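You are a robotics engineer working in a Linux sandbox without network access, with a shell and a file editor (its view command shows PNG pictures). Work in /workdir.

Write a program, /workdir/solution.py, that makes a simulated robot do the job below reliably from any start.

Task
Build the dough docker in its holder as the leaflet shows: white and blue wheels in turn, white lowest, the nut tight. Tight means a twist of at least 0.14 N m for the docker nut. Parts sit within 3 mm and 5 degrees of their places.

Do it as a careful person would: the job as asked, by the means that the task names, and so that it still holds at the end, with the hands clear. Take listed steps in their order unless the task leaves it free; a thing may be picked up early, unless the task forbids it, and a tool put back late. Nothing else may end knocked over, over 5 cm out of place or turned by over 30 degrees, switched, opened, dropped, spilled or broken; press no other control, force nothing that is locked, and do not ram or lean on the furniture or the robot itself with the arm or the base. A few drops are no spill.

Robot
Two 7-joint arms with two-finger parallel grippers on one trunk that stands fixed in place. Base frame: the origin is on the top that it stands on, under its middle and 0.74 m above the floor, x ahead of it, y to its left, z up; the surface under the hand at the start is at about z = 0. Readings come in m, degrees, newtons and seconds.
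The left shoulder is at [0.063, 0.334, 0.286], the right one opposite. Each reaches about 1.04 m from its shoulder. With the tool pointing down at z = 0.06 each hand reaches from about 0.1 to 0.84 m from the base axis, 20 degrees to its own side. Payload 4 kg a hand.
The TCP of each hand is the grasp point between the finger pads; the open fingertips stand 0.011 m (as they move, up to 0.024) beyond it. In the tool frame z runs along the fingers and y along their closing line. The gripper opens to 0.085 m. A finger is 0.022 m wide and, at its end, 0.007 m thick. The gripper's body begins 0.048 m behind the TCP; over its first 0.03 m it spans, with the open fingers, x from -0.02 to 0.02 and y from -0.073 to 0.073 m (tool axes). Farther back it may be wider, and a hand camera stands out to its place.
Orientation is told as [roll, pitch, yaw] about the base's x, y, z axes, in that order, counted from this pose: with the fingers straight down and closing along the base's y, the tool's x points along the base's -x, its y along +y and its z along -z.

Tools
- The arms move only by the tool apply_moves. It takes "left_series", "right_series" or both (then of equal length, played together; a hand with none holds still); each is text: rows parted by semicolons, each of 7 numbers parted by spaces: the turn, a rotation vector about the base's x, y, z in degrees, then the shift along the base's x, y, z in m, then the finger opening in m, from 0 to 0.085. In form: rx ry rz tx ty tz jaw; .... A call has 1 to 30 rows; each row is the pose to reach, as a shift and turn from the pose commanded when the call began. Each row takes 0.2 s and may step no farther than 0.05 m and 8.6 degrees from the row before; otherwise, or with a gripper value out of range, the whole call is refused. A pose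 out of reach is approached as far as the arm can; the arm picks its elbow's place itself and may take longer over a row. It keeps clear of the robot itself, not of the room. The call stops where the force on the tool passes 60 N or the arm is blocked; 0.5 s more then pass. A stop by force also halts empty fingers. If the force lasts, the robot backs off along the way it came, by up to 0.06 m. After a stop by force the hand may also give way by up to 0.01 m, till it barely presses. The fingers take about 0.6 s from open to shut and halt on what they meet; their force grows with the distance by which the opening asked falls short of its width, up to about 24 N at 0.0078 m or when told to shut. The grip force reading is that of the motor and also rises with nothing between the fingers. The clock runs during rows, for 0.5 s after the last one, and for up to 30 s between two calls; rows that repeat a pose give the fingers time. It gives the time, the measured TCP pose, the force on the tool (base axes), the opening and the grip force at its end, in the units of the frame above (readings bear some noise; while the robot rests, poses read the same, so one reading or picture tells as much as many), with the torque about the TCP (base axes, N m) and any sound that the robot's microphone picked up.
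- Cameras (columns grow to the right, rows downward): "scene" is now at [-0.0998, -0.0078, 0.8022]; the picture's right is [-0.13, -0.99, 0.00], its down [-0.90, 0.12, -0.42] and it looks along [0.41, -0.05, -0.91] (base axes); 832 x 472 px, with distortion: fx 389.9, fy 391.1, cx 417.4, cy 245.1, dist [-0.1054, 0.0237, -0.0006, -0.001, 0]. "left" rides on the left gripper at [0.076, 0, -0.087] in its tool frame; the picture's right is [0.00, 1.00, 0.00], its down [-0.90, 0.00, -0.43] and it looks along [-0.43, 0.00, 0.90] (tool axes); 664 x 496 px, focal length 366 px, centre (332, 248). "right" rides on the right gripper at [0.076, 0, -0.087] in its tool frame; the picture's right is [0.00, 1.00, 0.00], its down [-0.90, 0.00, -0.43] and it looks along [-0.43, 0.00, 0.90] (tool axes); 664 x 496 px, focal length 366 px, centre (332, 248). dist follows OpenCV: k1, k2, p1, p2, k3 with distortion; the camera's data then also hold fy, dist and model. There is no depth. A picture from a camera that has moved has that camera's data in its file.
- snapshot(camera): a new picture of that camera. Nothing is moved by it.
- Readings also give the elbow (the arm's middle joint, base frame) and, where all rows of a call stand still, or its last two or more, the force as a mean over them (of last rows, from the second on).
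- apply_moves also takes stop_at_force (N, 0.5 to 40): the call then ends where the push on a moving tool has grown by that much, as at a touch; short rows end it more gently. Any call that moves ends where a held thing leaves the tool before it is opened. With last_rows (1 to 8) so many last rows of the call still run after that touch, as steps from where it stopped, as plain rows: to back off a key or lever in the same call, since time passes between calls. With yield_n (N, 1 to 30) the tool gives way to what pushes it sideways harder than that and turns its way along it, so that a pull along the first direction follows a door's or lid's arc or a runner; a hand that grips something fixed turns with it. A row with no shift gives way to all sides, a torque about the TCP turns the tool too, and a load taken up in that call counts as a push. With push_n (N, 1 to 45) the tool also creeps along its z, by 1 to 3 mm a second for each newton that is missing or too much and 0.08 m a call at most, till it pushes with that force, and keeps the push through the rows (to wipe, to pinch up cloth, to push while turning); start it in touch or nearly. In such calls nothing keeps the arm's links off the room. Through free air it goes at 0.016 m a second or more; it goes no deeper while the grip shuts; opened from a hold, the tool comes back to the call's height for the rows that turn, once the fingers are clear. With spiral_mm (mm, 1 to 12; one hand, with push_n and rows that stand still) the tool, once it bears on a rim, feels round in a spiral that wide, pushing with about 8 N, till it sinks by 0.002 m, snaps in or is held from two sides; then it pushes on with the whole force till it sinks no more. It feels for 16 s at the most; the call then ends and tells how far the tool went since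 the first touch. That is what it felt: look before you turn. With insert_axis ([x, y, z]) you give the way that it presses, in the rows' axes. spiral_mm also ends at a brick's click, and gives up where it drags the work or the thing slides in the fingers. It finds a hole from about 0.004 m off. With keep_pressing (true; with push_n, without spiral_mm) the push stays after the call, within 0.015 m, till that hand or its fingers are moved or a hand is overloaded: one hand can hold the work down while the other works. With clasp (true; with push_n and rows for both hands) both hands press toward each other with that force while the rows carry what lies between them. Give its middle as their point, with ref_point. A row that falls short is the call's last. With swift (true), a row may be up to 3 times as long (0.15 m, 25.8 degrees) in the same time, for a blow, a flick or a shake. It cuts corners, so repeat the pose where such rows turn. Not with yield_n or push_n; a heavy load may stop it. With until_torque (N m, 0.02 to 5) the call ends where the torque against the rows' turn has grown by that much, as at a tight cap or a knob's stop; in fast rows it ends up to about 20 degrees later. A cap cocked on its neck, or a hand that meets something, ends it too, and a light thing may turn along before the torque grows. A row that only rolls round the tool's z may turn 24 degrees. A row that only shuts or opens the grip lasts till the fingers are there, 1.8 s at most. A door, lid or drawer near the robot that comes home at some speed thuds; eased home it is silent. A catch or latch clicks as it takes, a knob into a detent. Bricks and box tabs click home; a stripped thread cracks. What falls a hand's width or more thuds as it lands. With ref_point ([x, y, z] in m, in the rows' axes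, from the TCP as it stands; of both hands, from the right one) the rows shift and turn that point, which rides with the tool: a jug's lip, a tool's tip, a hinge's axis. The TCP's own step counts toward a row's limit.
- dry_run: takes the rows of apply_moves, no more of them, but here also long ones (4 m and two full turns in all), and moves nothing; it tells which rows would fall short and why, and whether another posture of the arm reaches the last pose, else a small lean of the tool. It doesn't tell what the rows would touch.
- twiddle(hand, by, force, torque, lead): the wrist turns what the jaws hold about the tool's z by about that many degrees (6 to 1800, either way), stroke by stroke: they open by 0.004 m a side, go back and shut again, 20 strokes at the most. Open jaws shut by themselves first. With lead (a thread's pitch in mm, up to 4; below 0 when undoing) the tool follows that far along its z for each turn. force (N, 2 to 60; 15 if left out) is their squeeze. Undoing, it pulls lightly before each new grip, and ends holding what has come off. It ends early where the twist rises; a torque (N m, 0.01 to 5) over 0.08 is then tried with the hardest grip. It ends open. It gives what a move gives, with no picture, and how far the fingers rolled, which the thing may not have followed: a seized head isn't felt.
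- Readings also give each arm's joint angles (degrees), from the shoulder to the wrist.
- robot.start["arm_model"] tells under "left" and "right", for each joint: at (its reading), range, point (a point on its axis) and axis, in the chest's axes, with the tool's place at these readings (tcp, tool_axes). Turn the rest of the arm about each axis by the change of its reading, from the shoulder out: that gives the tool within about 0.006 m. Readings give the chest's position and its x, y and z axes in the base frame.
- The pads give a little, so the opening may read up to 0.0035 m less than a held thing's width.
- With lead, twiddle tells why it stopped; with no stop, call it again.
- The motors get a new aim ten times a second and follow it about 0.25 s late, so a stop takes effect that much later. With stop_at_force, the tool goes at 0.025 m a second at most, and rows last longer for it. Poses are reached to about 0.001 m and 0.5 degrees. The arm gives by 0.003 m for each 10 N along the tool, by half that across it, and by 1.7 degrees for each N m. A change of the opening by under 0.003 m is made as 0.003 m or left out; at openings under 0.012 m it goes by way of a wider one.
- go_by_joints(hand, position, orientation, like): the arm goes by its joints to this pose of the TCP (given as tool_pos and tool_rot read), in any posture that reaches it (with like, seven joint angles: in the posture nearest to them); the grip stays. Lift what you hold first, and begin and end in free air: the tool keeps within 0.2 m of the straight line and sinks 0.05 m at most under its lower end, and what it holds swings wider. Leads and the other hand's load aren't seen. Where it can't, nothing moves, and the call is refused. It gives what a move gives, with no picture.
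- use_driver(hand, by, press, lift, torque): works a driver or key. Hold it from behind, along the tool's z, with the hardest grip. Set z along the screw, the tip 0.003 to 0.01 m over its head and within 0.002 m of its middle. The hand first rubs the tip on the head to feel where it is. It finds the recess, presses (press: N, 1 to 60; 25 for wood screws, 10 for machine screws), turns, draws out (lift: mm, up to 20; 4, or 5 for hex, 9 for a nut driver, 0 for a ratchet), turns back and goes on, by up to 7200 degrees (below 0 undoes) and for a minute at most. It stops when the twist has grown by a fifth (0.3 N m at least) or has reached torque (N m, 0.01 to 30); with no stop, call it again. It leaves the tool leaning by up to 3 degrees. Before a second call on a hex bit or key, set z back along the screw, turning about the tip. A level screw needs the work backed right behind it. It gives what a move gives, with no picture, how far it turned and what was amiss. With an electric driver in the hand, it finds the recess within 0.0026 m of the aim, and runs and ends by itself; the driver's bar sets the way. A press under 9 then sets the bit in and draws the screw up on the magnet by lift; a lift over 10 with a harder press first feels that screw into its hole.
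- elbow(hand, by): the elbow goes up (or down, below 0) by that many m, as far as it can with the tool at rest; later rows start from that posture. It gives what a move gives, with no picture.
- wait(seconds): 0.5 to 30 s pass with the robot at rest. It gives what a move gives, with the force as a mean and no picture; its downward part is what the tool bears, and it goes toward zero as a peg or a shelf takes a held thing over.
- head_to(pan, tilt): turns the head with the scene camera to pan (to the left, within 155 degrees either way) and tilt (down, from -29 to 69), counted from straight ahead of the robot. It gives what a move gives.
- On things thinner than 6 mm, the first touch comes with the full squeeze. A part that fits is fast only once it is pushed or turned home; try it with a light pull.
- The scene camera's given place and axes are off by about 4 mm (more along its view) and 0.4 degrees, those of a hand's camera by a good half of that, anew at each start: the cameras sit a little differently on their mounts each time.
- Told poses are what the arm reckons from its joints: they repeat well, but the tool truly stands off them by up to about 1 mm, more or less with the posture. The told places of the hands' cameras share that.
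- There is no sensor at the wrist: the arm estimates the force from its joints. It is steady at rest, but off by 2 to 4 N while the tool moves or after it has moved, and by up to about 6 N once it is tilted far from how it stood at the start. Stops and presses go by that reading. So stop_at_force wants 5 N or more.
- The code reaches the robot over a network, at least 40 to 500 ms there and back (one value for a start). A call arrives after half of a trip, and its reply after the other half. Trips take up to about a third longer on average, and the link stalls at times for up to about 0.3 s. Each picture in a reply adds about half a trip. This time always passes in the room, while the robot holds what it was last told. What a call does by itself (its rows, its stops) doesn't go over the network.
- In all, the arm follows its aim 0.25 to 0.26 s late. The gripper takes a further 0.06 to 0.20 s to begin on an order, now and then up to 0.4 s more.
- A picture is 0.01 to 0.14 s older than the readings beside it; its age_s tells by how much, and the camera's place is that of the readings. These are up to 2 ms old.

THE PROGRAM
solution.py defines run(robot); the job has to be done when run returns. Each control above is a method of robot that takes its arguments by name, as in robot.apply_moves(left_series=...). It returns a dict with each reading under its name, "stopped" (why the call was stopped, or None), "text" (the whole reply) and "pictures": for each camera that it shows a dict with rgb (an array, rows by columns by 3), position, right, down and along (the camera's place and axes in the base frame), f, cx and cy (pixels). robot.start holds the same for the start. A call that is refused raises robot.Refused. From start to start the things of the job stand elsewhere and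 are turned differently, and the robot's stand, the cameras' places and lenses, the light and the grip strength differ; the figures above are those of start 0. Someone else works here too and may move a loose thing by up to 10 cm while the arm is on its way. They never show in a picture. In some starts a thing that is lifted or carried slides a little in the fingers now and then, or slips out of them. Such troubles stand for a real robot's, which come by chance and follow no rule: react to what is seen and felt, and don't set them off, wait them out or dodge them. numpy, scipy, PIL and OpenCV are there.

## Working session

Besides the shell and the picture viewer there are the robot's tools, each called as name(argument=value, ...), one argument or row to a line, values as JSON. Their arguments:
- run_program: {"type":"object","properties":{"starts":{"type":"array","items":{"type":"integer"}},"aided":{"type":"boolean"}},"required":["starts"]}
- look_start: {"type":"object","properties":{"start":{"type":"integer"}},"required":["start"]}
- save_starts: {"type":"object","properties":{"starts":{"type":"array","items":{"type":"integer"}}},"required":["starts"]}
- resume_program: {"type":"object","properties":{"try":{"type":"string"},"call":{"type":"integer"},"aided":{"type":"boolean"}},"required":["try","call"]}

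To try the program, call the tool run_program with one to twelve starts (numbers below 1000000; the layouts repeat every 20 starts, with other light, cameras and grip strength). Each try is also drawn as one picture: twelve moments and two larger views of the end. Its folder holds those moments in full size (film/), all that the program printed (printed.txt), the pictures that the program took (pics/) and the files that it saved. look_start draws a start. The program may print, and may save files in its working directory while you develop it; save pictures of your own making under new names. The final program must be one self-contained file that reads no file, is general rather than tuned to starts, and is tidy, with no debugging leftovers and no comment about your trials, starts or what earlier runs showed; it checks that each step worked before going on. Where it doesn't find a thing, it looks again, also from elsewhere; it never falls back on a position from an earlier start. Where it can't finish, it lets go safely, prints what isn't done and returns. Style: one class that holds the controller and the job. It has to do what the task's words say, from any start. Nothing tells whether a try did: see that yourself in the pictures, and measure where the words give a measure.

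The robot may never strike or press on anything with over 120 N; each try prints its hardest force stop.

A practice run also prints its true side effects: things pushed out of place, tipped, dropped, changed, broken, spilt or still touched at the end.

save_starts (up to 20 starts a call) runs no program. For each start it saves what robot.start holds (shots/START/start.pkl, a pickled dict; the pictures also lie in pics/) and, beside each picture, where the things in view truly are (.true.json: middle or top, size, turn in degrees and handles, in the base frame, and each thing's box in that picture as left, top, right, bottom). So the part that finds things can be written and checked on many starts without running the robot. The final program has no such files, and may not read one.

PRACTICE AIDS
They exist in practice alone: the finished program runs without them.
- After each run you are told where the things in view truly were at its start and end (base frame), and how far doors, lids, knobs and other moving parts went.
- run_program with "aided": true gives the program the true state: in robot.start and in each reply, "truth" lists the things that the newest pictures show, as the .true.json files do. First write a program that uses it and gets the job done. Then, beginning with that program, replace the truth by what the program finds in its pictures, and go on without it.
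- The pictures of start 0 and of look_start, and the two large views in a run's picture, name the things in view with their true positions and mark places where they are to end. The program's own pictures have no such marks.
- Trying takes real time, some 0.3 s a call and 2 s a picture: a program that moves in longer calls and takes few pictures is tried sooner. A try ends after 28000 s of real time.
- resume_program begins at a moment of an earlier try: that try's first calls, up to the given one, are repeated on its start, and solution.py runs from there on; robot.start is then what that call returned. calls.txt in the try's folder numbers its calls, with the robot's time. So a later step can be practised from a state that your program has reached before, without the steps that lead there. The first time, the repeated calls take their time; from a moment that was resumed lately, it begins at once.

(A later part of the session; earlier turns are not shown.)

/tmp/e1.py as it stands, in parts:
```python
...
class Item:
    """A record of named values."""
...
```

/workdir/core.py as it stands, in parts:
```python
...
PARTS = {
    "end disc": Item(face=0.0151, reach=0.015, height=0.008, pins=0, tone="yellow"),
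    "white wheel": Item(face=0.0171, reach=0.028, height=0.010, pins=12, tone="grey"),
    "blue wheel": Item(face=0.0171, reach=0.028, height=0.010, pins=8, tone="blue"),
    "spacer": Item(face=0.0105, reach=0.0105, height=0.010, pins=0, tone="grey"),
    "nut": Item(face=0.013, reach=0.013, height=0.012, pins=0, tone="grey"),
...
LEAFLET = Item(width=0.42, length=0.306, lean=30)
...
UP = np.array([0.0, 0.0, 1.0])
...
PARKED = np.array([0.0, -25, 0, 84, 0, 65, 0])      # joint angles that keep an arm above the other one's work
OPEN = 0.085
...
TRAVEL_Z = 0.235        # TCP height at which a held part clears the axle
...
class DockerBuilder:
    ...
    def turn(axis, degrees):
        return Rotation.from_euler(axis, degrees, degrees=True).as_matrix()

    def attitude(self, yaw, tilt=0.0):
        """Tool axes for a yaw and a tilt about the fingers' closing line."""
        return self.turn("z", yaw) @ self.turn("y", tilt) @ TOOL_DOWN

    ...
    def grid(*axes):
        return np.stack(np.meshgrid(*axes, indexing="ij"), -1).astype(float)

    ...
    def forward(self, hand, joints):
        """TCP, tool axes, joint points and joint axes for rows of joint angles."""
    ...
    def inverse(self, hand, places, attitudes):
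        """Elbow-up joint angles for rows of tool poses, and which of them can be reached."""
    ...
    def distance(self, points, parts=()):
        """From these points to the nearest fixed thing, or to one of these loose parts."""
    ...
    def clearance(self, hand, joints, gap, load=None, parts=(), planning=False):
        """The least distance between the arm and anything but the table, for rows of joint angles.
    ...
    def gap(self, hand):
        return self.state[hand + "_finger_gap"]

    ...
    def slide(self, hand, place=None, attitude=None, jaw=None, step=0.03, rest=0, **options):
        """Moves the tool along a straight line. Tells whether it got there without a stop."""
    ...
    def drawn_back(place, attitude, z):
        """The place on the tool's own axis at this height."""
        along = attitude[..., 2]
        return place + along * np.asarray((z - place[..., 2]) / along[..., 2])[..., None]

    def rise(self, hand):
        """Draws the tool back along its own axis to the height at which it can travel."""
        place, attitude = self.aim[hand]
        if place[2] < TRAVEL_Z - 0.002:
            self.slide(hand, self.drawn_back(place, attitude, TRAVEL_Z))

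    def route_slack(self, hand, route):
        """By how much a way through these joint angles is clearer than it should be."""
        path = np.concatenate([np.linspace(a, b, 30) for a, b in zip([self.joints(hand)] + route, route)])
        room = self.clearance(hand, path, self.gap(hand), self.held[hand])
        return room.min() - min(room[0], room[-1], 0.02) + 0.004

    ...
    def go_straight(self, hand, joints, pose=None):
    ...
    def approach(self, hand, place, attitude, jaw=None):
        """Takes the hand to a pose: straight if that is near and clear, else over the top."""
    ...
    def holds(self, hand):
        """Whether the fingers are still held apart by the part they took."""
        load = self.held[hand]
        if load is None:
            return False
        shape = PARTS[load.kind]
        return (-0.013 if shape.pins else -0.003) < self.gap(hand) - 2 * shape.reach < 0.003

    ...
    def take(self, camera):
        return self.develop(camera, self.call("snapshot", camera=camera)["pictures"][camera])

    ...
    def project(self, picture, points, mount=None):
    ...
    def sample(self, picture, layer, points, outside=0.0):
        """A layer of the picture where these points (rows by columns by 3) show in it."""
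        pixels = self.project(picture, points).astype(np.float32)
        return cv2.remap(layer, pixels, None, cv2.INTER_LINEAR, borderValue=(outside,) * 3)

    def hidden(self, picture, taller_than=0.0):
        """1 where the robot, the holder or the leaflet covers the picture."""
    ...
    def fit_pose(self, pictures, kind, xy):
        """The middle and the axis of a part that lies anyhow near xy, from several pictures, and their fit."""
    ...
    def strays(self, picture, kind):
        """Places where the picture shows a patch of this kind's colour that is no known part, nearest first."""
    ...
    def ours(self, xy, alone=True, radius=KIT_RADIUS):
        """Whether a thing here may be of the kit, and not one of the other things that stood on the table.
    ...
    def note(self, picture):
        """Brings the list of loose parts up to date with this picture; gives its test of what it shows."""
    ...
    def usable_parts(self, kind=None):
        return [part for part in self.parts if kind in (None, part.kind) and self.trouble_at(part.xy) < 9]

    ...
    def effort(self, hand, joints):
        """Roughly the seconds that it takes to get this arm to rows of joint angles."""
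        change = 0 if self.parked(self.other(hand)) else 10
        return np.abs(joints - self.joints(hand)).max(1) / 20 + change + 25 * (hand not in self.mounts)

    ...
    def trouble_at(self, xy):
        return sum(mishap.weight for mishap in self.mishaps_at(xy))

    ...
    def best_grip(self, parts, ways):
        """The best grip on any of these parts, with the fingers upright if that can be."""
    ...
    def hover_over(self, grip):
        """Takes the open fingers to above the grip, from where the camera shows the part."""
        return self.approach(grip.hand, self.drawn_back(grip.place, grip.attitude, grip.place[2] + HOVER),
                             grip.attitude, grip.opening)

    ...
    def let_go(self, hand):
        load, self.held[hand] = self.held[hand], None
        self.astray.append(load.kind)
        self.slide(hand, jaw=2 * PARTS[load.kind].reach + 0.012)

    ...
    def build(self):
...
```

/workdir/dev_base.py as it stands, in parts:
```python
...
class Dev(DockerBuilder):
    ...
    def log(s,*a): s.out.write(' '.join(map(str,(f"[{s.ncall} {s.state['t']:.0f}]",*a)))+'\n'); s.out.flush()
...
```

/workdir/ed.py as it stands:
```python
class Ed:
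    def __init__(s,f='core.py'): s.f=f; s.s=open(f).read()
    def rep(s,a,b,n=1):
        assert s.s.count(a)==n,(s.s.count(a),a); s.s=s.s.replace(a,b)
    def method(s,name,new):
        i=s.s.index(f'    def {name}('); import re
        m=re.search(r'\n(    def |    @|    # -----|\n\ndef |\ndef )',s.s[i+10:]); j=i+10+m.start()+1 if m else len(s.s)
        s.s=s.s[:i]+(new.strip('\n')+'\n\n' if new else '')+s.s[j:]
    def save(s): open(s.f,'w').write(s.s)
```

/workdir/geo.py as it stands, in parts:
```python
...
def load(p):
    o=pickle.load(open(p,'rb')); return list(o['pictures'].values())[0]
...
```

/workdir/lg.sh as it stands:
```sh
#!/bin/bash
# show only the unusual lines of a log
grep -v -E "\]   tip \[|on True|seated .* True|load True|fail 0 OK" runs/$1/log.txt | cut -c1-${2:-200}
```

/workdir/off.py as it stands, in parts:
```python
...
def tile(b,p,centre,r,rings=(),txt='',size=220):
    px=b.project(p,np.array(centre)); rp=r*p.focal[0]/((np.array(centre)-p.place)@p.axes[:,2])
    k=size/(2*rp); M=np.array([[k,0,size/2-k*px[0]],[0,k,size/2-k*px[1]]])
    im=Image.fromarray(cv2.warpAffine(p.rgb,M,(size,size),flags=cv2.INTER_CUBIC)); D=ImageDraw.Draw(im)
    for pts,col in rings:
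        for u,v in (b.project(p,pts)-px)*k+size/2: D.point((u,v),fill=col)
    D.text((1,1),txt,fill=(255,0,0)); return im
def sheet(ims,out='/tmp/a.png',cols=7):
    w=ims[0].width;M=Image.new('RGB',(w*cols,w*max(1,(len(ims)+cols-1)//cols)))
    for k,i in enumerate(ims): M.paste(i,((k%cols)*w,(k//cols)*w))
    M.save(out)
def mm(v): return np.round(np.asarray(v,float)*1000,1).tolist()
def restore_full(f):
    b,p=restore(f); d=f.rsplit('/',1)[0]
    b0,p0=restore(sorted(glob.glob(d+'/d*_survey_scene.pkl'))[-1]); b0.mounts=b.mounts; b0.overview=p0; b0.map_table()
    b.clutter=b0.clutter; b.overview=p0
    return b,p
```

View /tmp/a.png

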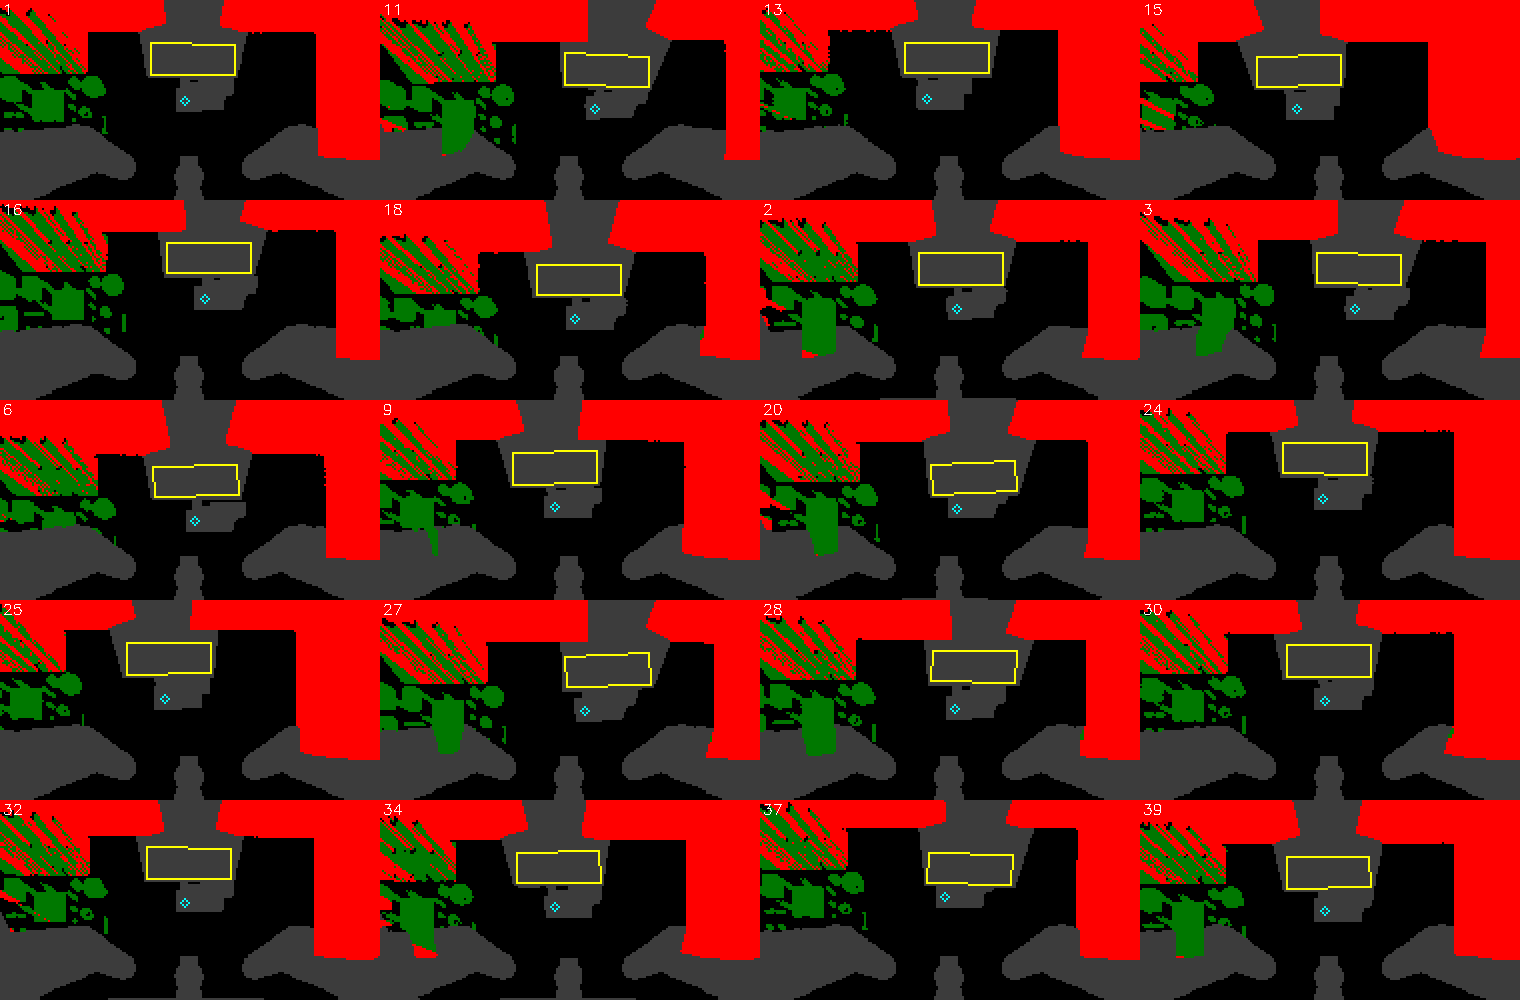

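```bash
cd /workdir && grep -h -E "REFUSED|go_by_joints STOP" runs/01[2-6]_*/log.txt | sed -E 's/^\[[0-9 ]+\]//' | cut -c1-90 | sort | uniq -c; for s in 52 47; do echo == $s; ./lg.sh 016_start$s 220 | tail -22; done
```

```text
      5     go_by_joints STOP stopped (left hand): the held thing left the tool; the commanded pos
      3     go_by_joints STOP stopped (right hand): force passed its limit at 60 N (the readings a
      2     go_by_joints STOP stopped (right hand): force passed its limit at 63 N (the readings a
== 52
    ~~~~~~~~^^^^^^^^^^^
  File "solution.py", line 1412, in search
    s.log('SEARCH',k,count); s.want=k; n=s.n; g=DockerBuilder.search(s,k,count); s.log('search ->',bool(g),'views',s.n-n); return g
                                                ~~~~~~~~~~~~~~~~~~~~^^^^^^^^^^^
  File "solution.py", line 889, in search
    self.rescue(kind, xy)
    ~~~~~~~~~~~^^^^^^^^^^
  File "solution.py", line 1074, in rescue
    self.give_up_load(hand)
    ~~~~~~~~~~~~~~~~~^^^^^^
  File "solution.py", line 1207, in give_up_load
    self.set_down(hand)
    ~~~~~~~~~~~~~^^^^^^
  File "solution.py", line 1387, in set_down
    s.log('SET DOWN',h); super().set_down(h)
                         ~~~~~~~~~~~~~~~~^^^
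  File "solution.py", line 1139, in set_down
    raise RuntimeError(f"there is no room to put the {load.kind} down")
RuntimeError: there is no room to put the nut down

[283 480] SET DOWN right
[284 480] END [('docke', [428.0, -302.0, 223.0], 90)]
== 47
[740 1388]   pose spacer 3 [274.3, -349.6] -> [254.7, -343.5, 5.0] [0.04, 0.04, 1.0] 0.79 truth [('wheel', [255.0, -344.0, 5.0], 0)]
[746 1403]   pose spacer 4 [274.3, -349.6] -> [254.6, -343.6, 4.8] [0.04, -0.02, 1.0] 0.66 truth [('wheel', [255.0, -344.0, 5.0], 0)]
[750 1416] STRAY spacer [274.3, -349.6] ('left', 8, [253.5, -343.0, 27.0], 41)
[753 1424]   pinch True 11 0.02
[753 1424] SET DOWN left
[769 1452]   pose spacer 3 [162.8, 66.0] -> [159.8, 79.5, 4.2] [-0.01, 0.02, 1.0] 0.8 truth [('wheel', [159.0, 81.0, 5.0], 0)]
[772 1459]   pose spacer 4 [162.8, 66.0] -> [159.8, 79.4, 4.2] [0.01, 0.02, 1.0] 0.8 truth [('wheel', [159.0, 81.0, 5.0], 0)]
[774 1463] STRAY spacer [162.8, 66.0] ('left', 0, [159.8, 79.4, 25.7], 7)
[777 1470] SET DOWN left
[811 1537]   pose spacer 3 [236.1, -311.6] -> [219.5, -299.9, 4.8] [-0.02, 0.02, 1.0] 0.81 truth [('wheel', [220.0, -300.0, 5.0], 0)]
[817 1555]   pose spacer 4 [236.1, -311.6] -> [219.5, -300.2, 4.5] [-0.04, 0.03, 1.0] 0.69 truth [('wheel', [220.0, -300.0, 5.0], 0)]
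[819 1559] STRAY spacer [236.1, -311.6] ('left', 0, [219.5, -300.2, 25.7], 41)
[822 1566] SET DOWN left
[839 1595]   pose spacer 3 [413.0, 12.7] -> [415.1, 7.1, 9.9] [-0.91, -0.4, 0.01] 0.69 truth [('wheel', [415.0, 8.0, 10.0], 90)]
[842 1601]   pose spacer 4 [413.0, 12.7] -> [415.0, 7.0, 9.8] [-0.92, -0.4, 0.03] 0.71 truth [('wheel', [415.0, 8.0, 10.0], 90)]
[844 1605] STRAY spacer [413.0, 12.7] ('left', 0, [415.0, 7.0, 25.7], 19)
[847 1612]   pinch True -89 0.0208
[847 1612] SET DOWN left
[850 1626]    apply_moves STOP row 21 (left hand): force changed by as much as was asked; the commanded pose now lies on the row's line, as f [0.3851, 0.1676, 0.0251] [0.0, 0.2, 1.7] []
[859 1644] search -> True views 52
[859 1644] MISSING spacer
[861 1649] END [('docke', [398.0, -156.0, 13.0], 90)]
```

```bash
cd /workdir && for s in 53 54 56 59; do echo == $s; ./lg.sh 016_start$s 200 | awk '/DROP/{n=NR} {a[NR]=$0} END{for(i=n;i<=NR;i++)print a[i]}' | head -24; done
```

```text
== 53
[209 381] DROP nut [25.0, -0.3] 0.015
[214 386] seated 8 nut False [('blue ', 0.071), ('white', 0.051), ('blue ', 0.11), ('white', 0.09)]
[214 386] SEARCH nut 1
[216 389]   truth [([442.0, 94.0, 13.0], 90)]
[230 414]   pose nut 3 [580.8, 293.9] -> [594.9, 271.3, 26.1] [-0.46, 0.85, 0.25] -0.1 truth []
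[230 414] STRAY nut [580.8, 293.9] None
[240 429]   pose nut 3 [637.4, 225.7] -> [660.1, 228.1, 13.3] [0.01, -0.93, 0.38] 0.21 truth []
[240 429] STRAY nut [637.4, 225.7] None
[255 460]   pose nut 3 [616.5, -273.8] -> [603.3, -254.7, 27.8] [0.71, 0.6, 0.37] -0.14 truth []
[255 460] STRAY nut [616.5, -273.8] None
[267 481]   pose nut 3 [576.7, -243.4] -> [558.0, -218.1, 27.9] [0.14, 0.88, 0.46] -0.08 truth []
[267 481] STRAY nut [576.7, -243.4] None
[282 512]   pose nut 3 [-57.1, 435.8] -> [-67.8, 415.2, 28.6] [0.95, 0.01, 0.31] 0.08 truth []
[282 512] STRAY nut [-57.1, 435.8] None
[292 536]   pose nut 3 [-56.9, 227.9] -> [-62.5, 224.3, 26.9] [-0.96, 0.02, 0.28] 0.05 truth []
[292 536] STRAY nut [-56.9, 227.9] None
[305 565]   pose nut 3 [571.2, 300.1] -> [568.6, 297.6, 24.1] [-1.0, -0.02, 0.04] -0.15 truth []
[305 565] STRAY nut [571.2, 300.1] None
[346 650]   pose nut 3 [-64.0, 423.7] -> [-68.7, 432.6, 28.9] [0.94, 0.01, 0.33] 0.09 truth []
[346 650] STRAY nut [-64.0, 423.7] None
[354 661]   pose nut 3 [-89.6, 406.5] -> [-73.8, 391.9, 14.6] [0.97, 0.0, 0.24] 0.03 truth []
[354 661] STRAY nut [-89.6, 406.5] None
[368 695]   pose nut 3 [562.9, -260.1] -> [567.7, -240.3, 28.9] [0.29, 0.82, 0.5] -0.14 truth []
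[368 695] STRAY nut [562.9, -260.1] None
== 54
[471 866] DROP spacer [6.9, -13.3] 0.015
[476 870] seated 4 spacer False [('white', 0.051), ('blue ', 0.071)]
[476 870] SEARCH spacer 4
[478 874]   truth [([150.0, 178.0, 5.0], 0), ([461.0, 3.0, 10.0], 90), ([73.0, -211.0, 5.0], 0), ([106.0, 172.0, 10.0], 90)]
[492 893]   pose spacer 3 [455.8, 5.7] -> [460.6, 2.2, 10.6] [-0.02, -1.0, 0.01] 0.58 truth [('wheel', [461.0, 3.0, 10.0], 90)]
[492 893] STRAY spacer [455.8, 5.7] None
[501 908]   pose spacer 3 [110.4, 171.7] -> [104.8, 172.1, 9.5] [0.11, 0.99, 0.01] 0.71 truth [('wheel', [106.0, 172.0, 10.0], 90)]
[505 922]   pose spacer 4 [110.4, 171.7] -> [105.0, 171.9, 9.6] [-0.12, -0.99, 0.0] 0.71 truth [('wheel', [106.0, 172.0, 10.0], 90)]
[507 926] STRAY spacer [110.4, 171.7] ('right', 0, [105.0, 171.9, 25.7], 6)
[510 932]   pinch True -90 0.0216
[510 932] SET DOWN right
[513 944]    apply_moves STOP row 22 (right hand): force changed by as much as was asked; the commanded pose now lies on the row's line, as  [0.2163, 0.2682, 0.025] [-0.7, -2.3, 0.0] []
[526 963]   pose spacer 3 [463.9, 5.3] -> [460.3, 2.9, 10.0] [0.0, -1.0, 0.01] 0.62 truth [('wheel', [461.0, 3.0, 10.0], 90)]
[526 963] STRAY spacer [463.9, 5.3] None
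[537 979]   pose spacer 3 [79.1, -200.4] -> [73.5, -211.5, 5.8] [-0.05, -0.03, 1.0] 0.77 truth [('wheel', [73.0, -211.0, 5.0], 0)]
[541 993]   pose spacer 4 [79.1, -200.4] -> [73.2, -211.4, 6.3] [-0.02, 0.0, 1.0] 0.75 truth [('wheel', [73.0, -211.0, 5.0], 0)]
[543 997] STRAY spacer [79.1, -200.4] ('left', -8, [74.2, -211.0, 27.0], 16)
[546 1004]   pinch True -9 0.0209
[546 1004] SET DOWN left
[568 1037]   pose spacer 3 [540.9, 264.9] -> [534.3, 257.4, 10.6] [0.02, -0.93, 0.36] 0.29 truth []
[568 1037] STRAY spacer [540.9, 264.9] None
[583 1063]   pose spacer 3 [395.9, 232.1] -> [390.1, 219.2, 9.9] [-0.1, 0.99, 0.08] 0.16 truth [('blue ', [364.0, 210.0, 5.0], 0), ('white', [407.0, 223.0, 7.0], 7)]
[583 1063] STRAY spacer [395.9, 232.1] None
[607 1100]   pose spacer 3 [451.3, -3.3] -> [460.4, 2.3, 10.6] [-0.02, 1.0, 0.01] 0.56 truth [('wheel', [461.0, 3.0, 10.0], 90)]
== 56
[131 214] DROP spacer [-12.7, -8.0] 0.0
[136 218] seated 4 spacer False [('wheel', 0.081), ('white', 0.051), ('blue ', 0.071)]
[136 218] SEARCH spacer 4
[138 221]   truth [([383.0, -90.0, 81.0], 0), ([141.0, -52.0, 5.0], 0), ([184.0, -183.0, 5.0], 0), ([300.0, -257.0, 5.0], 0)]
[152 241]   pose spacer 3 [203.4, -185.7] -> [183.9, -182.6, 4.9] [0.02, 0.02, 1.0] 0.82 truth [('wheel', [184.0, -183.0, 5.0], 0)]
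[156 253]   pose spacer 4 [203.4, -185.7] -> [183.9, -182.6, 5.2] [0.02, 0.03, 1.0] 0.7 truth [('wheel', [184.0, -183.0, 5.0], 0)]
[158 258] STRAY spacer [203.4, -185.7] ('left', 0, [183.9, -182.6, 25.7], 54)
[161 264] SET DOWN left
[164 272]    apply_moves STOP row 18 (left hand): force changed by as much as was asked; the commanded pose now lies on the row's line, as f [0.1791, -0.1806, 0.0261] [-0.2, 0.4, 0.5] []
[178 294]   pose spacer 3 [634.9, 103.3] -> [652.1, 104.0, 10.6] [0.01, -0.94, 0.33] 0.29 truth []
[178 294] STRAY spacer [634.9, 103.3] None
[220 381]   pose spacer 3 [558.9, -375.7] -> [576.4, -354.8, 27.8] [0.41, 0.8, 0.43] -0.08 truth []
[220 381] STRAY spacer [558.9, -375.7] None
[231 402]   pose spacer 3 [-81.3, -89.5] -> [-82.0, -109.3, 28.5] [0.92, -0.03, 0.39] 0.1 truth []
[231 402] STRAY spacer [-81.3, -89.5] None
[242 419]   pose spacer 3 [291.3, -237.4] -> [300.0, -255.7, 5.1] [0.03, -0.03, 1.0] 0.81 truth [('wheel', [300.0, -257.0, 5.0], 0)]
[245 426]   pose spacer 4 [291.3, -237.4] -> [300.2, -256.0, 5.0] [-0.01, 0.03, 1.0] 0.81 truth [('wheel', [300.0, -257.0, 5.0], 0)]
[247 429] STRAY spacer [291.3, -237.4] ('right', 0, [300.2, -256.0, 25.7], 14)
[250 436] SET DOWN right
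[253 444]    apply_moves STOP row 18 (right hand): force changed by as much as was asked; the commanded pose now lies on the row's line, as  [0.2402, -0.1003, 0.0262] [-2.0, 1.2, 0.7] []
[272 477]   pose spacer 3 [178.8, -199.3] -> [179.5, -179.8, 4.8] [-0.01, 0.01, 1.0] 0.79 truth [('wheel', [180.0, -180.0, 5.0], 0)]
[276 492]   pose spacer 4 [178.8, -199.3] -> [179.2, -179.9, 4.9] [0.05, 0.04, 1.0] 0.69 truth [('wheel', [180.0, -180.0, 5.0], 0)]
[280 503] STRAY spacer [178.8, -199.3] ('left', 0, [179.2, -179.9, 25.7], 54)
[283 510] SET DOWN left
== 59
[426 744] DROP end disc [24.6, -4.5] 0.0
[431 748] seated 8 end disc False [('end d', 0.042), ('white', 0.09), ('wheel', 0.061), ('white', 0.051), ('wheel', 0.1), ('blue ', 0.071), ('wheel', 0.081), ('blue ', 0.11)]
[431 748] SEARCH end disc 1
[433 751]   truth [([447.0, 7.0, 9.0], 159)]
[444 764]   pose end disc 3 [446.4, 4.4] -> [446.7, 7.2, 9.8] [0.09, 0.29, 0.95] 0.69 truth [('wheel', [430.0, 28.0, 5.0], 0), ('end d', [447.0, 7.0, 9.0], 159)]
[444 764] STRAY end disc [446.4, 4.4] None
[499 867] search -> False views 25
[499 867] SEARCH end disc 1
[501 872]   truth [([447.0, 7.0, 9.0], 159)]
[562 984] search -> False views 22
[562 984] Traceback (most recent call last):
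  File "solution.py", line 1435, in run
    hand=b.fetch(kind); b.drop(hand,rng); b.give_up_load(hand)
  File "solution.py", line 1113, in fetch
    raise RuntimeError(f"no {kind} could be found and taken")
RuntimeError: no end disc could be found and taken

[564 990] END [('end d', [447.0, 7.0, 9.0], 159)]
```

```bash
cd /workdir && grep -B8 Traceback runs/016_start52/log.txt | cut -c1-220 | head -12; head -1 runs/016_start52/log.txt; cat > t33.py <<'E'
from off import *
fs=sorted(glob.glob('runs/016_start53/d*search*.pkl'))
fs=[f for f in fs if int(f.split('/d')[1][:4])>=214]
T=np.array([.442,.094,.013]); ims=[]
for f in fs:
    b,p=restore_full(f)
    px=b.project(p,T)
    if (px>0).all() and (px<p.size[::-1]).all():
        hid=b.sample(p,b.hidden(p,taller_than=0.02),T[None,None])[0,0]
        S=b.strays(p,'nut')
        ims.append(tile(b,p,T,0.06,txt=f"{f.split('/d')[1][:4]} hid{hid:.1f} g{b.sample(p,p.tones['grey'],T[None,None])[0,0]:.1f} {[mm(s) for s in S if np.linalg.norm(s-T[:2])<.04]}"))
print(b.holder,b.leaflet,b.ours(T[:2],radius=0),b.trouble_at(T[:2]))
sheet(ims,cols=6)
E
python3 t33.py
```

```text
[262 432] seated 8 nut False [('blue ', 0.071), ('white', 0.09), ('white', 0.051), ('blue ', 0.11)]
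[262 432] SEARCH nut 1
[264 436]   truth [([428.0, -302.0, 13.0], 90)]
[274 454]   pose nut 3 [431.2, -300.3] -> [427.5, -302.1, 13.1] [0.99, 0.16, 0.01] 0.31 truth [('docke', [428.0, -302.0, 13.0], 90)]
[278 468]   pose nut 4 [431.2, -300.3] -> [427.4, -301.9, 13.4] [0.99, 0.15, 0.0] 0.33 truth [('docke', [428.0, -302.0, 13.0], 90)]
[280 472] STRAY nut [431.2, -300.3] ('right', 0, [427.4, -301.9, 25.4], 25)
[283 480]   pinch True 90 0.0269
[283 480] SET DOWN right
[283 480] Traceback (most recent call last):
[4 11] survey [400.2, 14.0] [ 0.5222 -0.007  -0.225 ] {'end disc': 1, 'white wheel': 3, 'blue wheel': 2, 'spacer': 5, 'nut': 1}
[0.39519296 0.11825924 0.15      ] [ 0.5226  0.0202 -0.15  ] True 0
```

View /tmp/a.png

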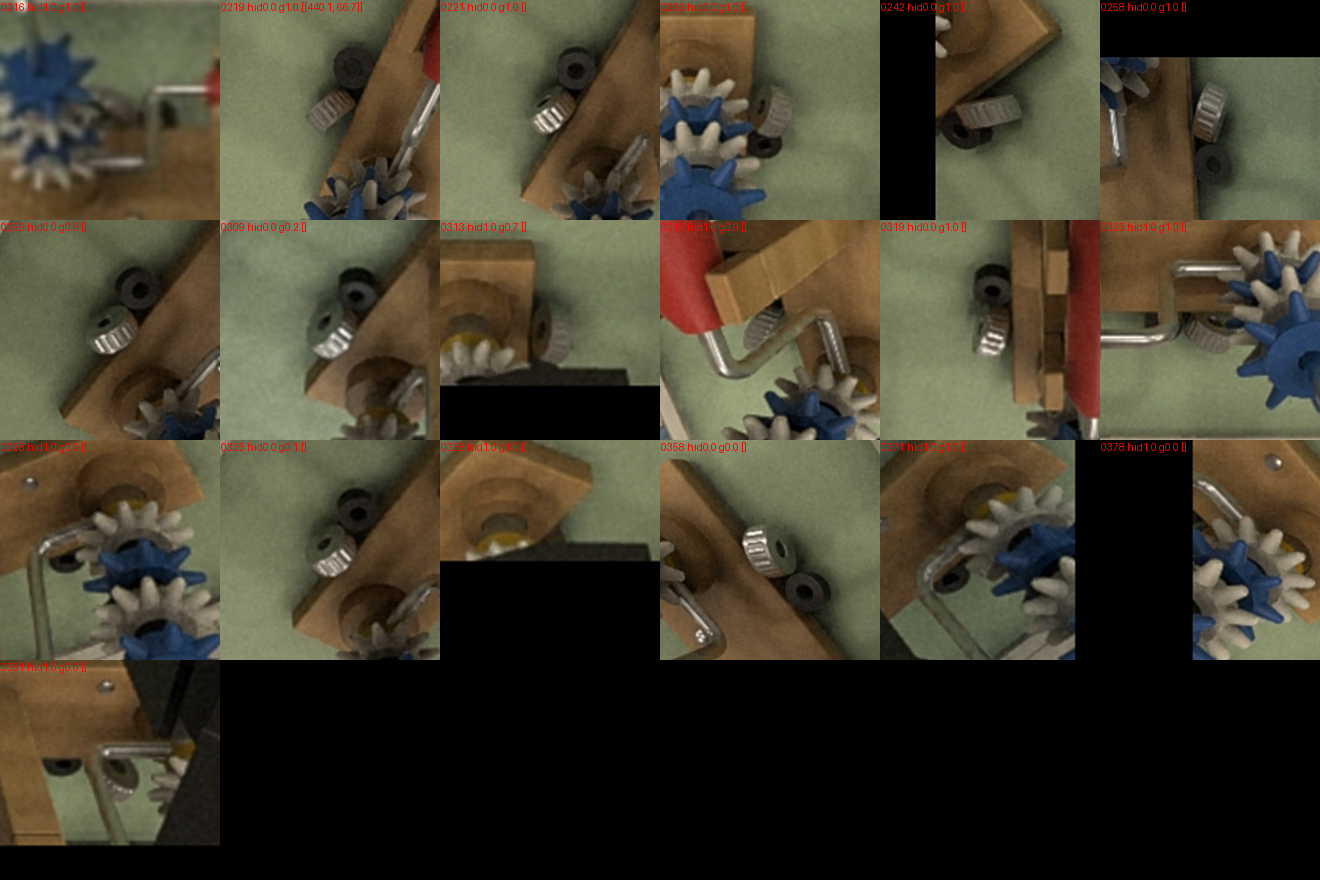

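```bash
cd /workdir && cat > t34.py <<'E'
from off import *
f=sorted(glob.glob('runs/016_start52/d*_end_scene.pkl'))[-1]
b,p=restore_full(f); hand='right'; load=b.held[hand]; print(load,b.joints(hand),b.joints('left'),b.aim[hand][0],b.gap(hand))
spots = b.grid(np.arange(0.16, 0.5, 0.02), np.arange(-0.3, 0.3, 0.02), [0.01]).reshape(-1, 3)
free = np.minimum(b.distance(spots, b.parts), 0.09)
o=np.argsort(0.1 * np.linalg.norm(spots - b.aim[hand][0], axis=1) - free)[:40]
attitudes = np.array([b.attitude(yaw, np.clip(load.tilt, -45, 45)) for yaw in range(0, 360, 20)])
for spot,fr in zip(spots[o],free[o]):
    places = np.r_[spot[:2], PARTS[load.kind].height / 2] - attitudes @ load.middle
    usable = b.inverse(hand, spot, b.attitude(180))[1]; r=[int(usable[0])]
    for z in (places[:, 2], TRAVEL_Z):
        joints, reachable = b.inverse(hand, b.drawn_back(places, attitudes, z), attitudes)
        c=b.clearance(hand, joints, OPEN, None, b.parts, True)
        usable = usable & reachable & (c > 0.012); r+=[int(reachable.sum()),int((c>0.012).sum()),int(usable.sum())]
    print(spot[:2].round(2),round(fr,3),r)
E
python3 t34.py
```

```text
namespace(kind='nut', tilt=np.float64(89.77492850245085), middle=array([0.00063404, 0.        , 0.01152414])) [  2.3  12.8  -2.1 106.    0.5  61.3   5.3] [  0.3 -24.9   0.1  83.9   0.3  65.1   0.2] [ 0.42739058 -0.30186905  0.235     ] 0.0269
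[ 0.32 -0.3 ] 0.09 [1, 0, 10, 0, 10, 6, 0]
[ 0.3 -0.3] 0.09 [0, 0, 10, 0, 10, 6, 0]
[ 0.28 -0.3 ] 0.09 [0, 0, 10, 0, 10, 6, 0]
[ 0.28 -0.28] 0.09 [0, 0, 11, 0, 10, 7, 0]
[ 0.26 -0.3 ] 0.09 [0, 0, 11, 0, 12, 7, 0]
[ 0.26 -0.28] 0.09 [0, 0, 12, 0, 11, 7, 0]
[ 0.34 -0.3 ] 0.085 [1, 3, 11, 1, 9, 7, 0]
[ 0.24 -0.3 ] 0.09 [0, 0, 11, 0, 12, 10, 0]
[ 0.24 -0.28] 0.09 [0, 0, 11, 0, 11, 9, 0]
[ 0.24 -0.26] 0.09 [0, 0, 9, 0, 10, 10, 0]
[ 0.24 -0.24] 0.09 [0, 0, 10, 0, 11, 10, 0]
[ 0.22 -0.3 ] 0.09 [0, 0, 11, 0, 10, 10, 0]
[ 0.22 -0.28] 0.09 [0, 0, 11, 0, 10, 10, 0]
[ 0.48 -0.3 ] 0.082 [1, 12, 10, 6, 7, 8, 0]
[ 0.22 -0.26] 0.09 [0, 0, 11, 0, 11, 10, 0]
[ 0.22 -0.24] 0.09 [0, 0, 11, 0, 12, 12, 0]
[ 0.26 -0.26] 0.087 [0, 0, 9, 0, 10, 9, 0]
[ 0.22 -0.22] 0.09 [0, 0, 10, 0, 11, 11, 0]
[ 0.2 -0.3] 0.09 [0, 0, 9, 0, 8, 13, 0]
[ 0.2  -0.28] 0.09 [0, 0, 10, 0, 8, 13, 0]
[ 0.22 -0.2 ] 0.09 [0, 0, 9, 0, 10, 10, 0]
[ 0.2  -0.26] 0.09 [0, 0, 10, 0, 9, 14, 0]
[ 0.3  -0.28] 0.084 [0, 0, 10, 0, 10, 6, 0]
[ 0.2  -0.24] 0.09 [0, 0, 12, 0, 10, 12, 0]
[ 0.22 -0.18] 0.09 [0, 0, 11, 0, 10, 9, 0]
[ 0.2  -0.22] 0.09 [0, 0, 12, 0, 11, 11, 0]
[ 0.24 -0.14] 0.09 [1, 0, 9, 0, 9, 10, 0]
[ 0.2 -0.2] 0.09 [0, 0, 8, 0, 10, 10, 0]
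[ 0.22 -0.16] 0.09 [0, 0, 8, 0, 9, 10, 0]
[ 0.18 -0.24] 0.09 [0, 0, 10, 0, 9, 13, 0]
[ 0.2  -0.18] 0.09 [0, 0, 9, 0, 10, 9, 0]
[ 0.18 -0.22] 0.09 [0, 0, 10, 0, 10, 12, 0]
[ 0.24 -0.12] 0.09 [1, 0, 8, 0, 10, 11, 0]
[ 0.26 -0.1 ] 0.09 [1, 4, 10, 2, 9, 12, 0]
[ 0.22 -0.14] 0.09 [0, 0, 8, 0, 9, 10, 0]
[ 0.18 -0.26] 0.089 [0, 0, 10, 0, 8, 14, 0]
[ 0.18 -0.2 ] 0.09 [0, 0, 12, 0, 11, 10, 0]
[ 0.2  -0.16] 0.09 [0, 0, 9, 0, 9, 11, 0]
[ 0.32 -0.28] 0.08 [1, 0, 11, 0, 10, 5, 0]
[ 0.24 -0.1 ] 0.09 [1, 4, 8, 2, 10, 11, 0]
```

```bash
cd /workdir && cp core.py core_v3.py && cat > e.py <<'E'
from ed import Ed
e=Ed()
e.rep('''LEAFLET = Item(width=0.42, length=0.306, lean=30)''','''LEAFLET = Item(width=0.42, length=0.306, lean=30, depth=0.19)''')
e.rep('''        """Takes whatever else stands on the table as tall as its outline in the picture allows."""
''','''        """Takes whatever else stands on the table as tall as its outline allows, and a wall behind the leaflet."""
''')
e.rep('''        field = ndimage.distance_transform_edt(~np.stack(layers, -1), sampling=cell) - cell / 2
''','''        blocked = np.stack(layers, -1)
        if self.leaflet is not None:
            blocked[(floor - (*self.leaflet[:2], 0)) @ self.turn("z", self.leaflet[2])[:, 0] > LEAFLET.depth] = True
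        field = ndimage.distance_transform_edt(~blocked, sampling=cell) - cell / 2
''')
e.method('go','''
    def go(self, hand, goal):
        """Takes the arm to these joint angles, by a detour where the direct way isn't clear."""
        here = self.joints(hand)
        routes = [[goal]]
        for lift in ([0, -10, 0, 0, 0, 10, 0], [0, -20, 0, 0, 0, 20, 0], [0, -20, 0, 20, 0, 0, 0]):
            routes += [[here + share * (goal - here) + lift, goal] for share in (0.5, 0.15, 0.85)]
            routes.append([here + lift, goal + lift, goal])
        routes += [[np.r_[PARKED[:6], wrist], goal] for wrist in (here[6], goal[6])]
        slacks = []
        while routes[len(slacks):] and max(slacks, default=-1) < 0:
            slacks.append(self.route_slack(hand, routes[len(slacks)]))
        if max(slacks) < -0.008:
            return False
        for stop in routes[np.argmax(slacks)]:
            # A move that ended because the load slipped out is taken up again; any other is taken back.
            if not (self.go_straight(hand, stop)
                    or self.held[hand] and not self.holds(hand) and self.go_straight(hand, stop)):
                self.go_straight(hand, here)
                return False
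            here = stop
        return True
''')
e.rep('''    def go_straight(self, hand, joints, pose=None):
        place, attitude = pose or (value[0] for value in self.forward(hand, joints)[:2])
''','''    def go_straight(self, hand, joints):
        place, attitude = (value[0] for value in self.forward(hand, joints)[:2])
''')
e.rep('''            middle, axis, fit = self.fit_pose(pictures, kind, xy) if pictures else (None, None, 0)
            grip = fit > 0.22 and self.best_grip(
                [Item(kind=kind, xy=middle[:2], top=middle[2] + PARTS[kind].height / 2, axis=axis)], self.stray_ways)
            if not grip or not self.hover_over(grip):
''','''            middle, axis, fit = self.fit_pose(pictures, kind, xy) if pictures else (UP, UP, 0)
            stray = Item(kind=kind, xy=middle[:2], top=middle[2] + PARTS[kind].height / 2, axis=axis)
            known = any(np.linalg.norm(part.xy - stray.xy) < 0.006 and part.range < 0.5 for part in self.usable_parts())
            grip = fit > 0.22 and not known and self.best_grip([stray], self.stray_ways)
            if not grip or not self.hover_over(grip):
''')
e.rep('''            pictures += [self.take(hand)] if hand else []
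''','''            if hand:
                pictures.append(self.take(hand))
                self.note(pictures[-1])
''')
e.method('set_down','''
    def resting_poses(self, hand):
        """Free spots of the table that this hand can take from again, with its pose for laying its load there."""
        load = self.held[hand]
        spots = self.grid(np.arange(0.16, 0.5, 0.03), np.arange(-0.36, 0.37, 0.03), [0.01]).reshape(-1, 3)
        free = np.minimum(self.distance(spots, self.parts), 0.09)
        cost = 0.1 * np.linalg.norm(spots - self.aim[hand][0], axis=1) - free
        usable = self.inverse(hand, spots, self.attitude(180))[1] & (free > 0.04)
        spots = spots[usable][np.argsort(cost[usable])]
        for limit in (45, 30, 0):
            attitudes = np.array([self.attitude(yaw, np.clip(load.tilt, -limit, limit)) for yaw in range(0, 360, 20)])
            for spot in spots[:50]:
                places, usable = np.r_[spot[:2], PARTS[load.kind].height / 2] - attitudes @ load.middle, True
                for z in (places[:, 2], TRAVEL_Z):
                    joints, reachable = self.inverse(hand, self.drawn_back(places, attitudes, z), attitudes)
                    usable = usable & reachable & (self.clearance(hand, joints, OPEN, None, self.parts, True) > 0.012)
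                if usable.any():
                    i = np.argmin(np.where(usable, self.effort(hand, joints), np.inf))
                    yield spot[:2], places[i], attitudes[i]

    def set_down(self, hand):
        """Lays the held part on the table."""
        kind = self.held[hand].kind
        for xy, place, attitude in self.resting_poses(hand):
            if self.approach(hand, self.drawn_back(place, attitude, place[2] + 0.035), attitude):
                if self.holds(hand):
                    self.slide(hand, place - 0.0005 * UP, step=0.002, stop_at_force=6)
                    self.parts.append(Item(kind=kind, xy=xy, top=PARTS[kind].height, angle=0.0, range=np.inf))
                self.let_go(hand)
                self.rise(hand)
                return
        raise RuntimeError(f"there is no room to put the {kind} down")
''')
e.save()
E
python3 e.py; cat > t34.py <<'E'
from off import *
f=sorted(glob.glob('runs/016_start52/d*_end_scene.pkl'))[-1]
b,p=restore_full(f); t=time.time()
for k,(xy,pl,at) in zip(range(4),b.resting_poses('right')): print(xy.round(2),pl.round(3),at[:,2].round(2),round(time.time()-t,1))
b,p=restore_full('runs/016_start43/d0298_search_right.pkl')
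print(b.distance(np.array([[.65,-.22,.356],[.6,-.22,.356],[.66,-.1,.6]])))
E
python3 t34.py
```

```text
[ 0.46 -0.33] [ 0.453 -0.324  0.014] [ 0.54 -0.45 -0.71] 0.1
[ 0.43 -0.36] [ 0.431 -0.352  0.014] [-0.12 -0.7  -0.71] 0.1
[ 0.46 -0.36] [ 0.461 -0.352  0.014] [-0.12 -0.7  -0.71] 0.2
[ 0.49 -0.33] [ 0.489 -0.322  0.014] [ 0.12 -0.7  -0.71] 0.2
[ 0.005  0.055 -0.005]
```

```bash
cd /workdir && cat > xfull3.py <<'E'
class Dev3(Dev):
    def measure_twist(s,h):
        t=super().measure_twist(h); s.log('TWIST',t); return t
    def fit_pose(s,P,k,xy):
        m,a,f=super().fit_pose(P,k,xy); s.log('  pose',k,len(P),mm(xy),'->',mm(m),a.round(2).tolist(),round(f,2)); return m,a,f
    def aim_at_stray(s,k,xy):
        g=super().aim_at_stray(k,xy); s.log('STRAY',k,mm(xy),g and (g.hand,g.tilt,mm(g.place),round(g.room*1000))); return g
    def add(s,k):
        try: super().add(k)
        except Exception: s.log(traceback.format_exc()); raise
    def fasten(s):
        try: return super().fasten()
        except Exception: s.log(traceback.format_exc()); raise
def run(robot):
    Dev3(robot).build()
E
cat core.py dev_base.py xfull3.py > solution.py && python3 -c "import ast;ast.parse(open('solution.py').read())" && df -h /workdir | tail -1
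```

```text
/dev/vda        252G  6.0G   76G   8% /
```

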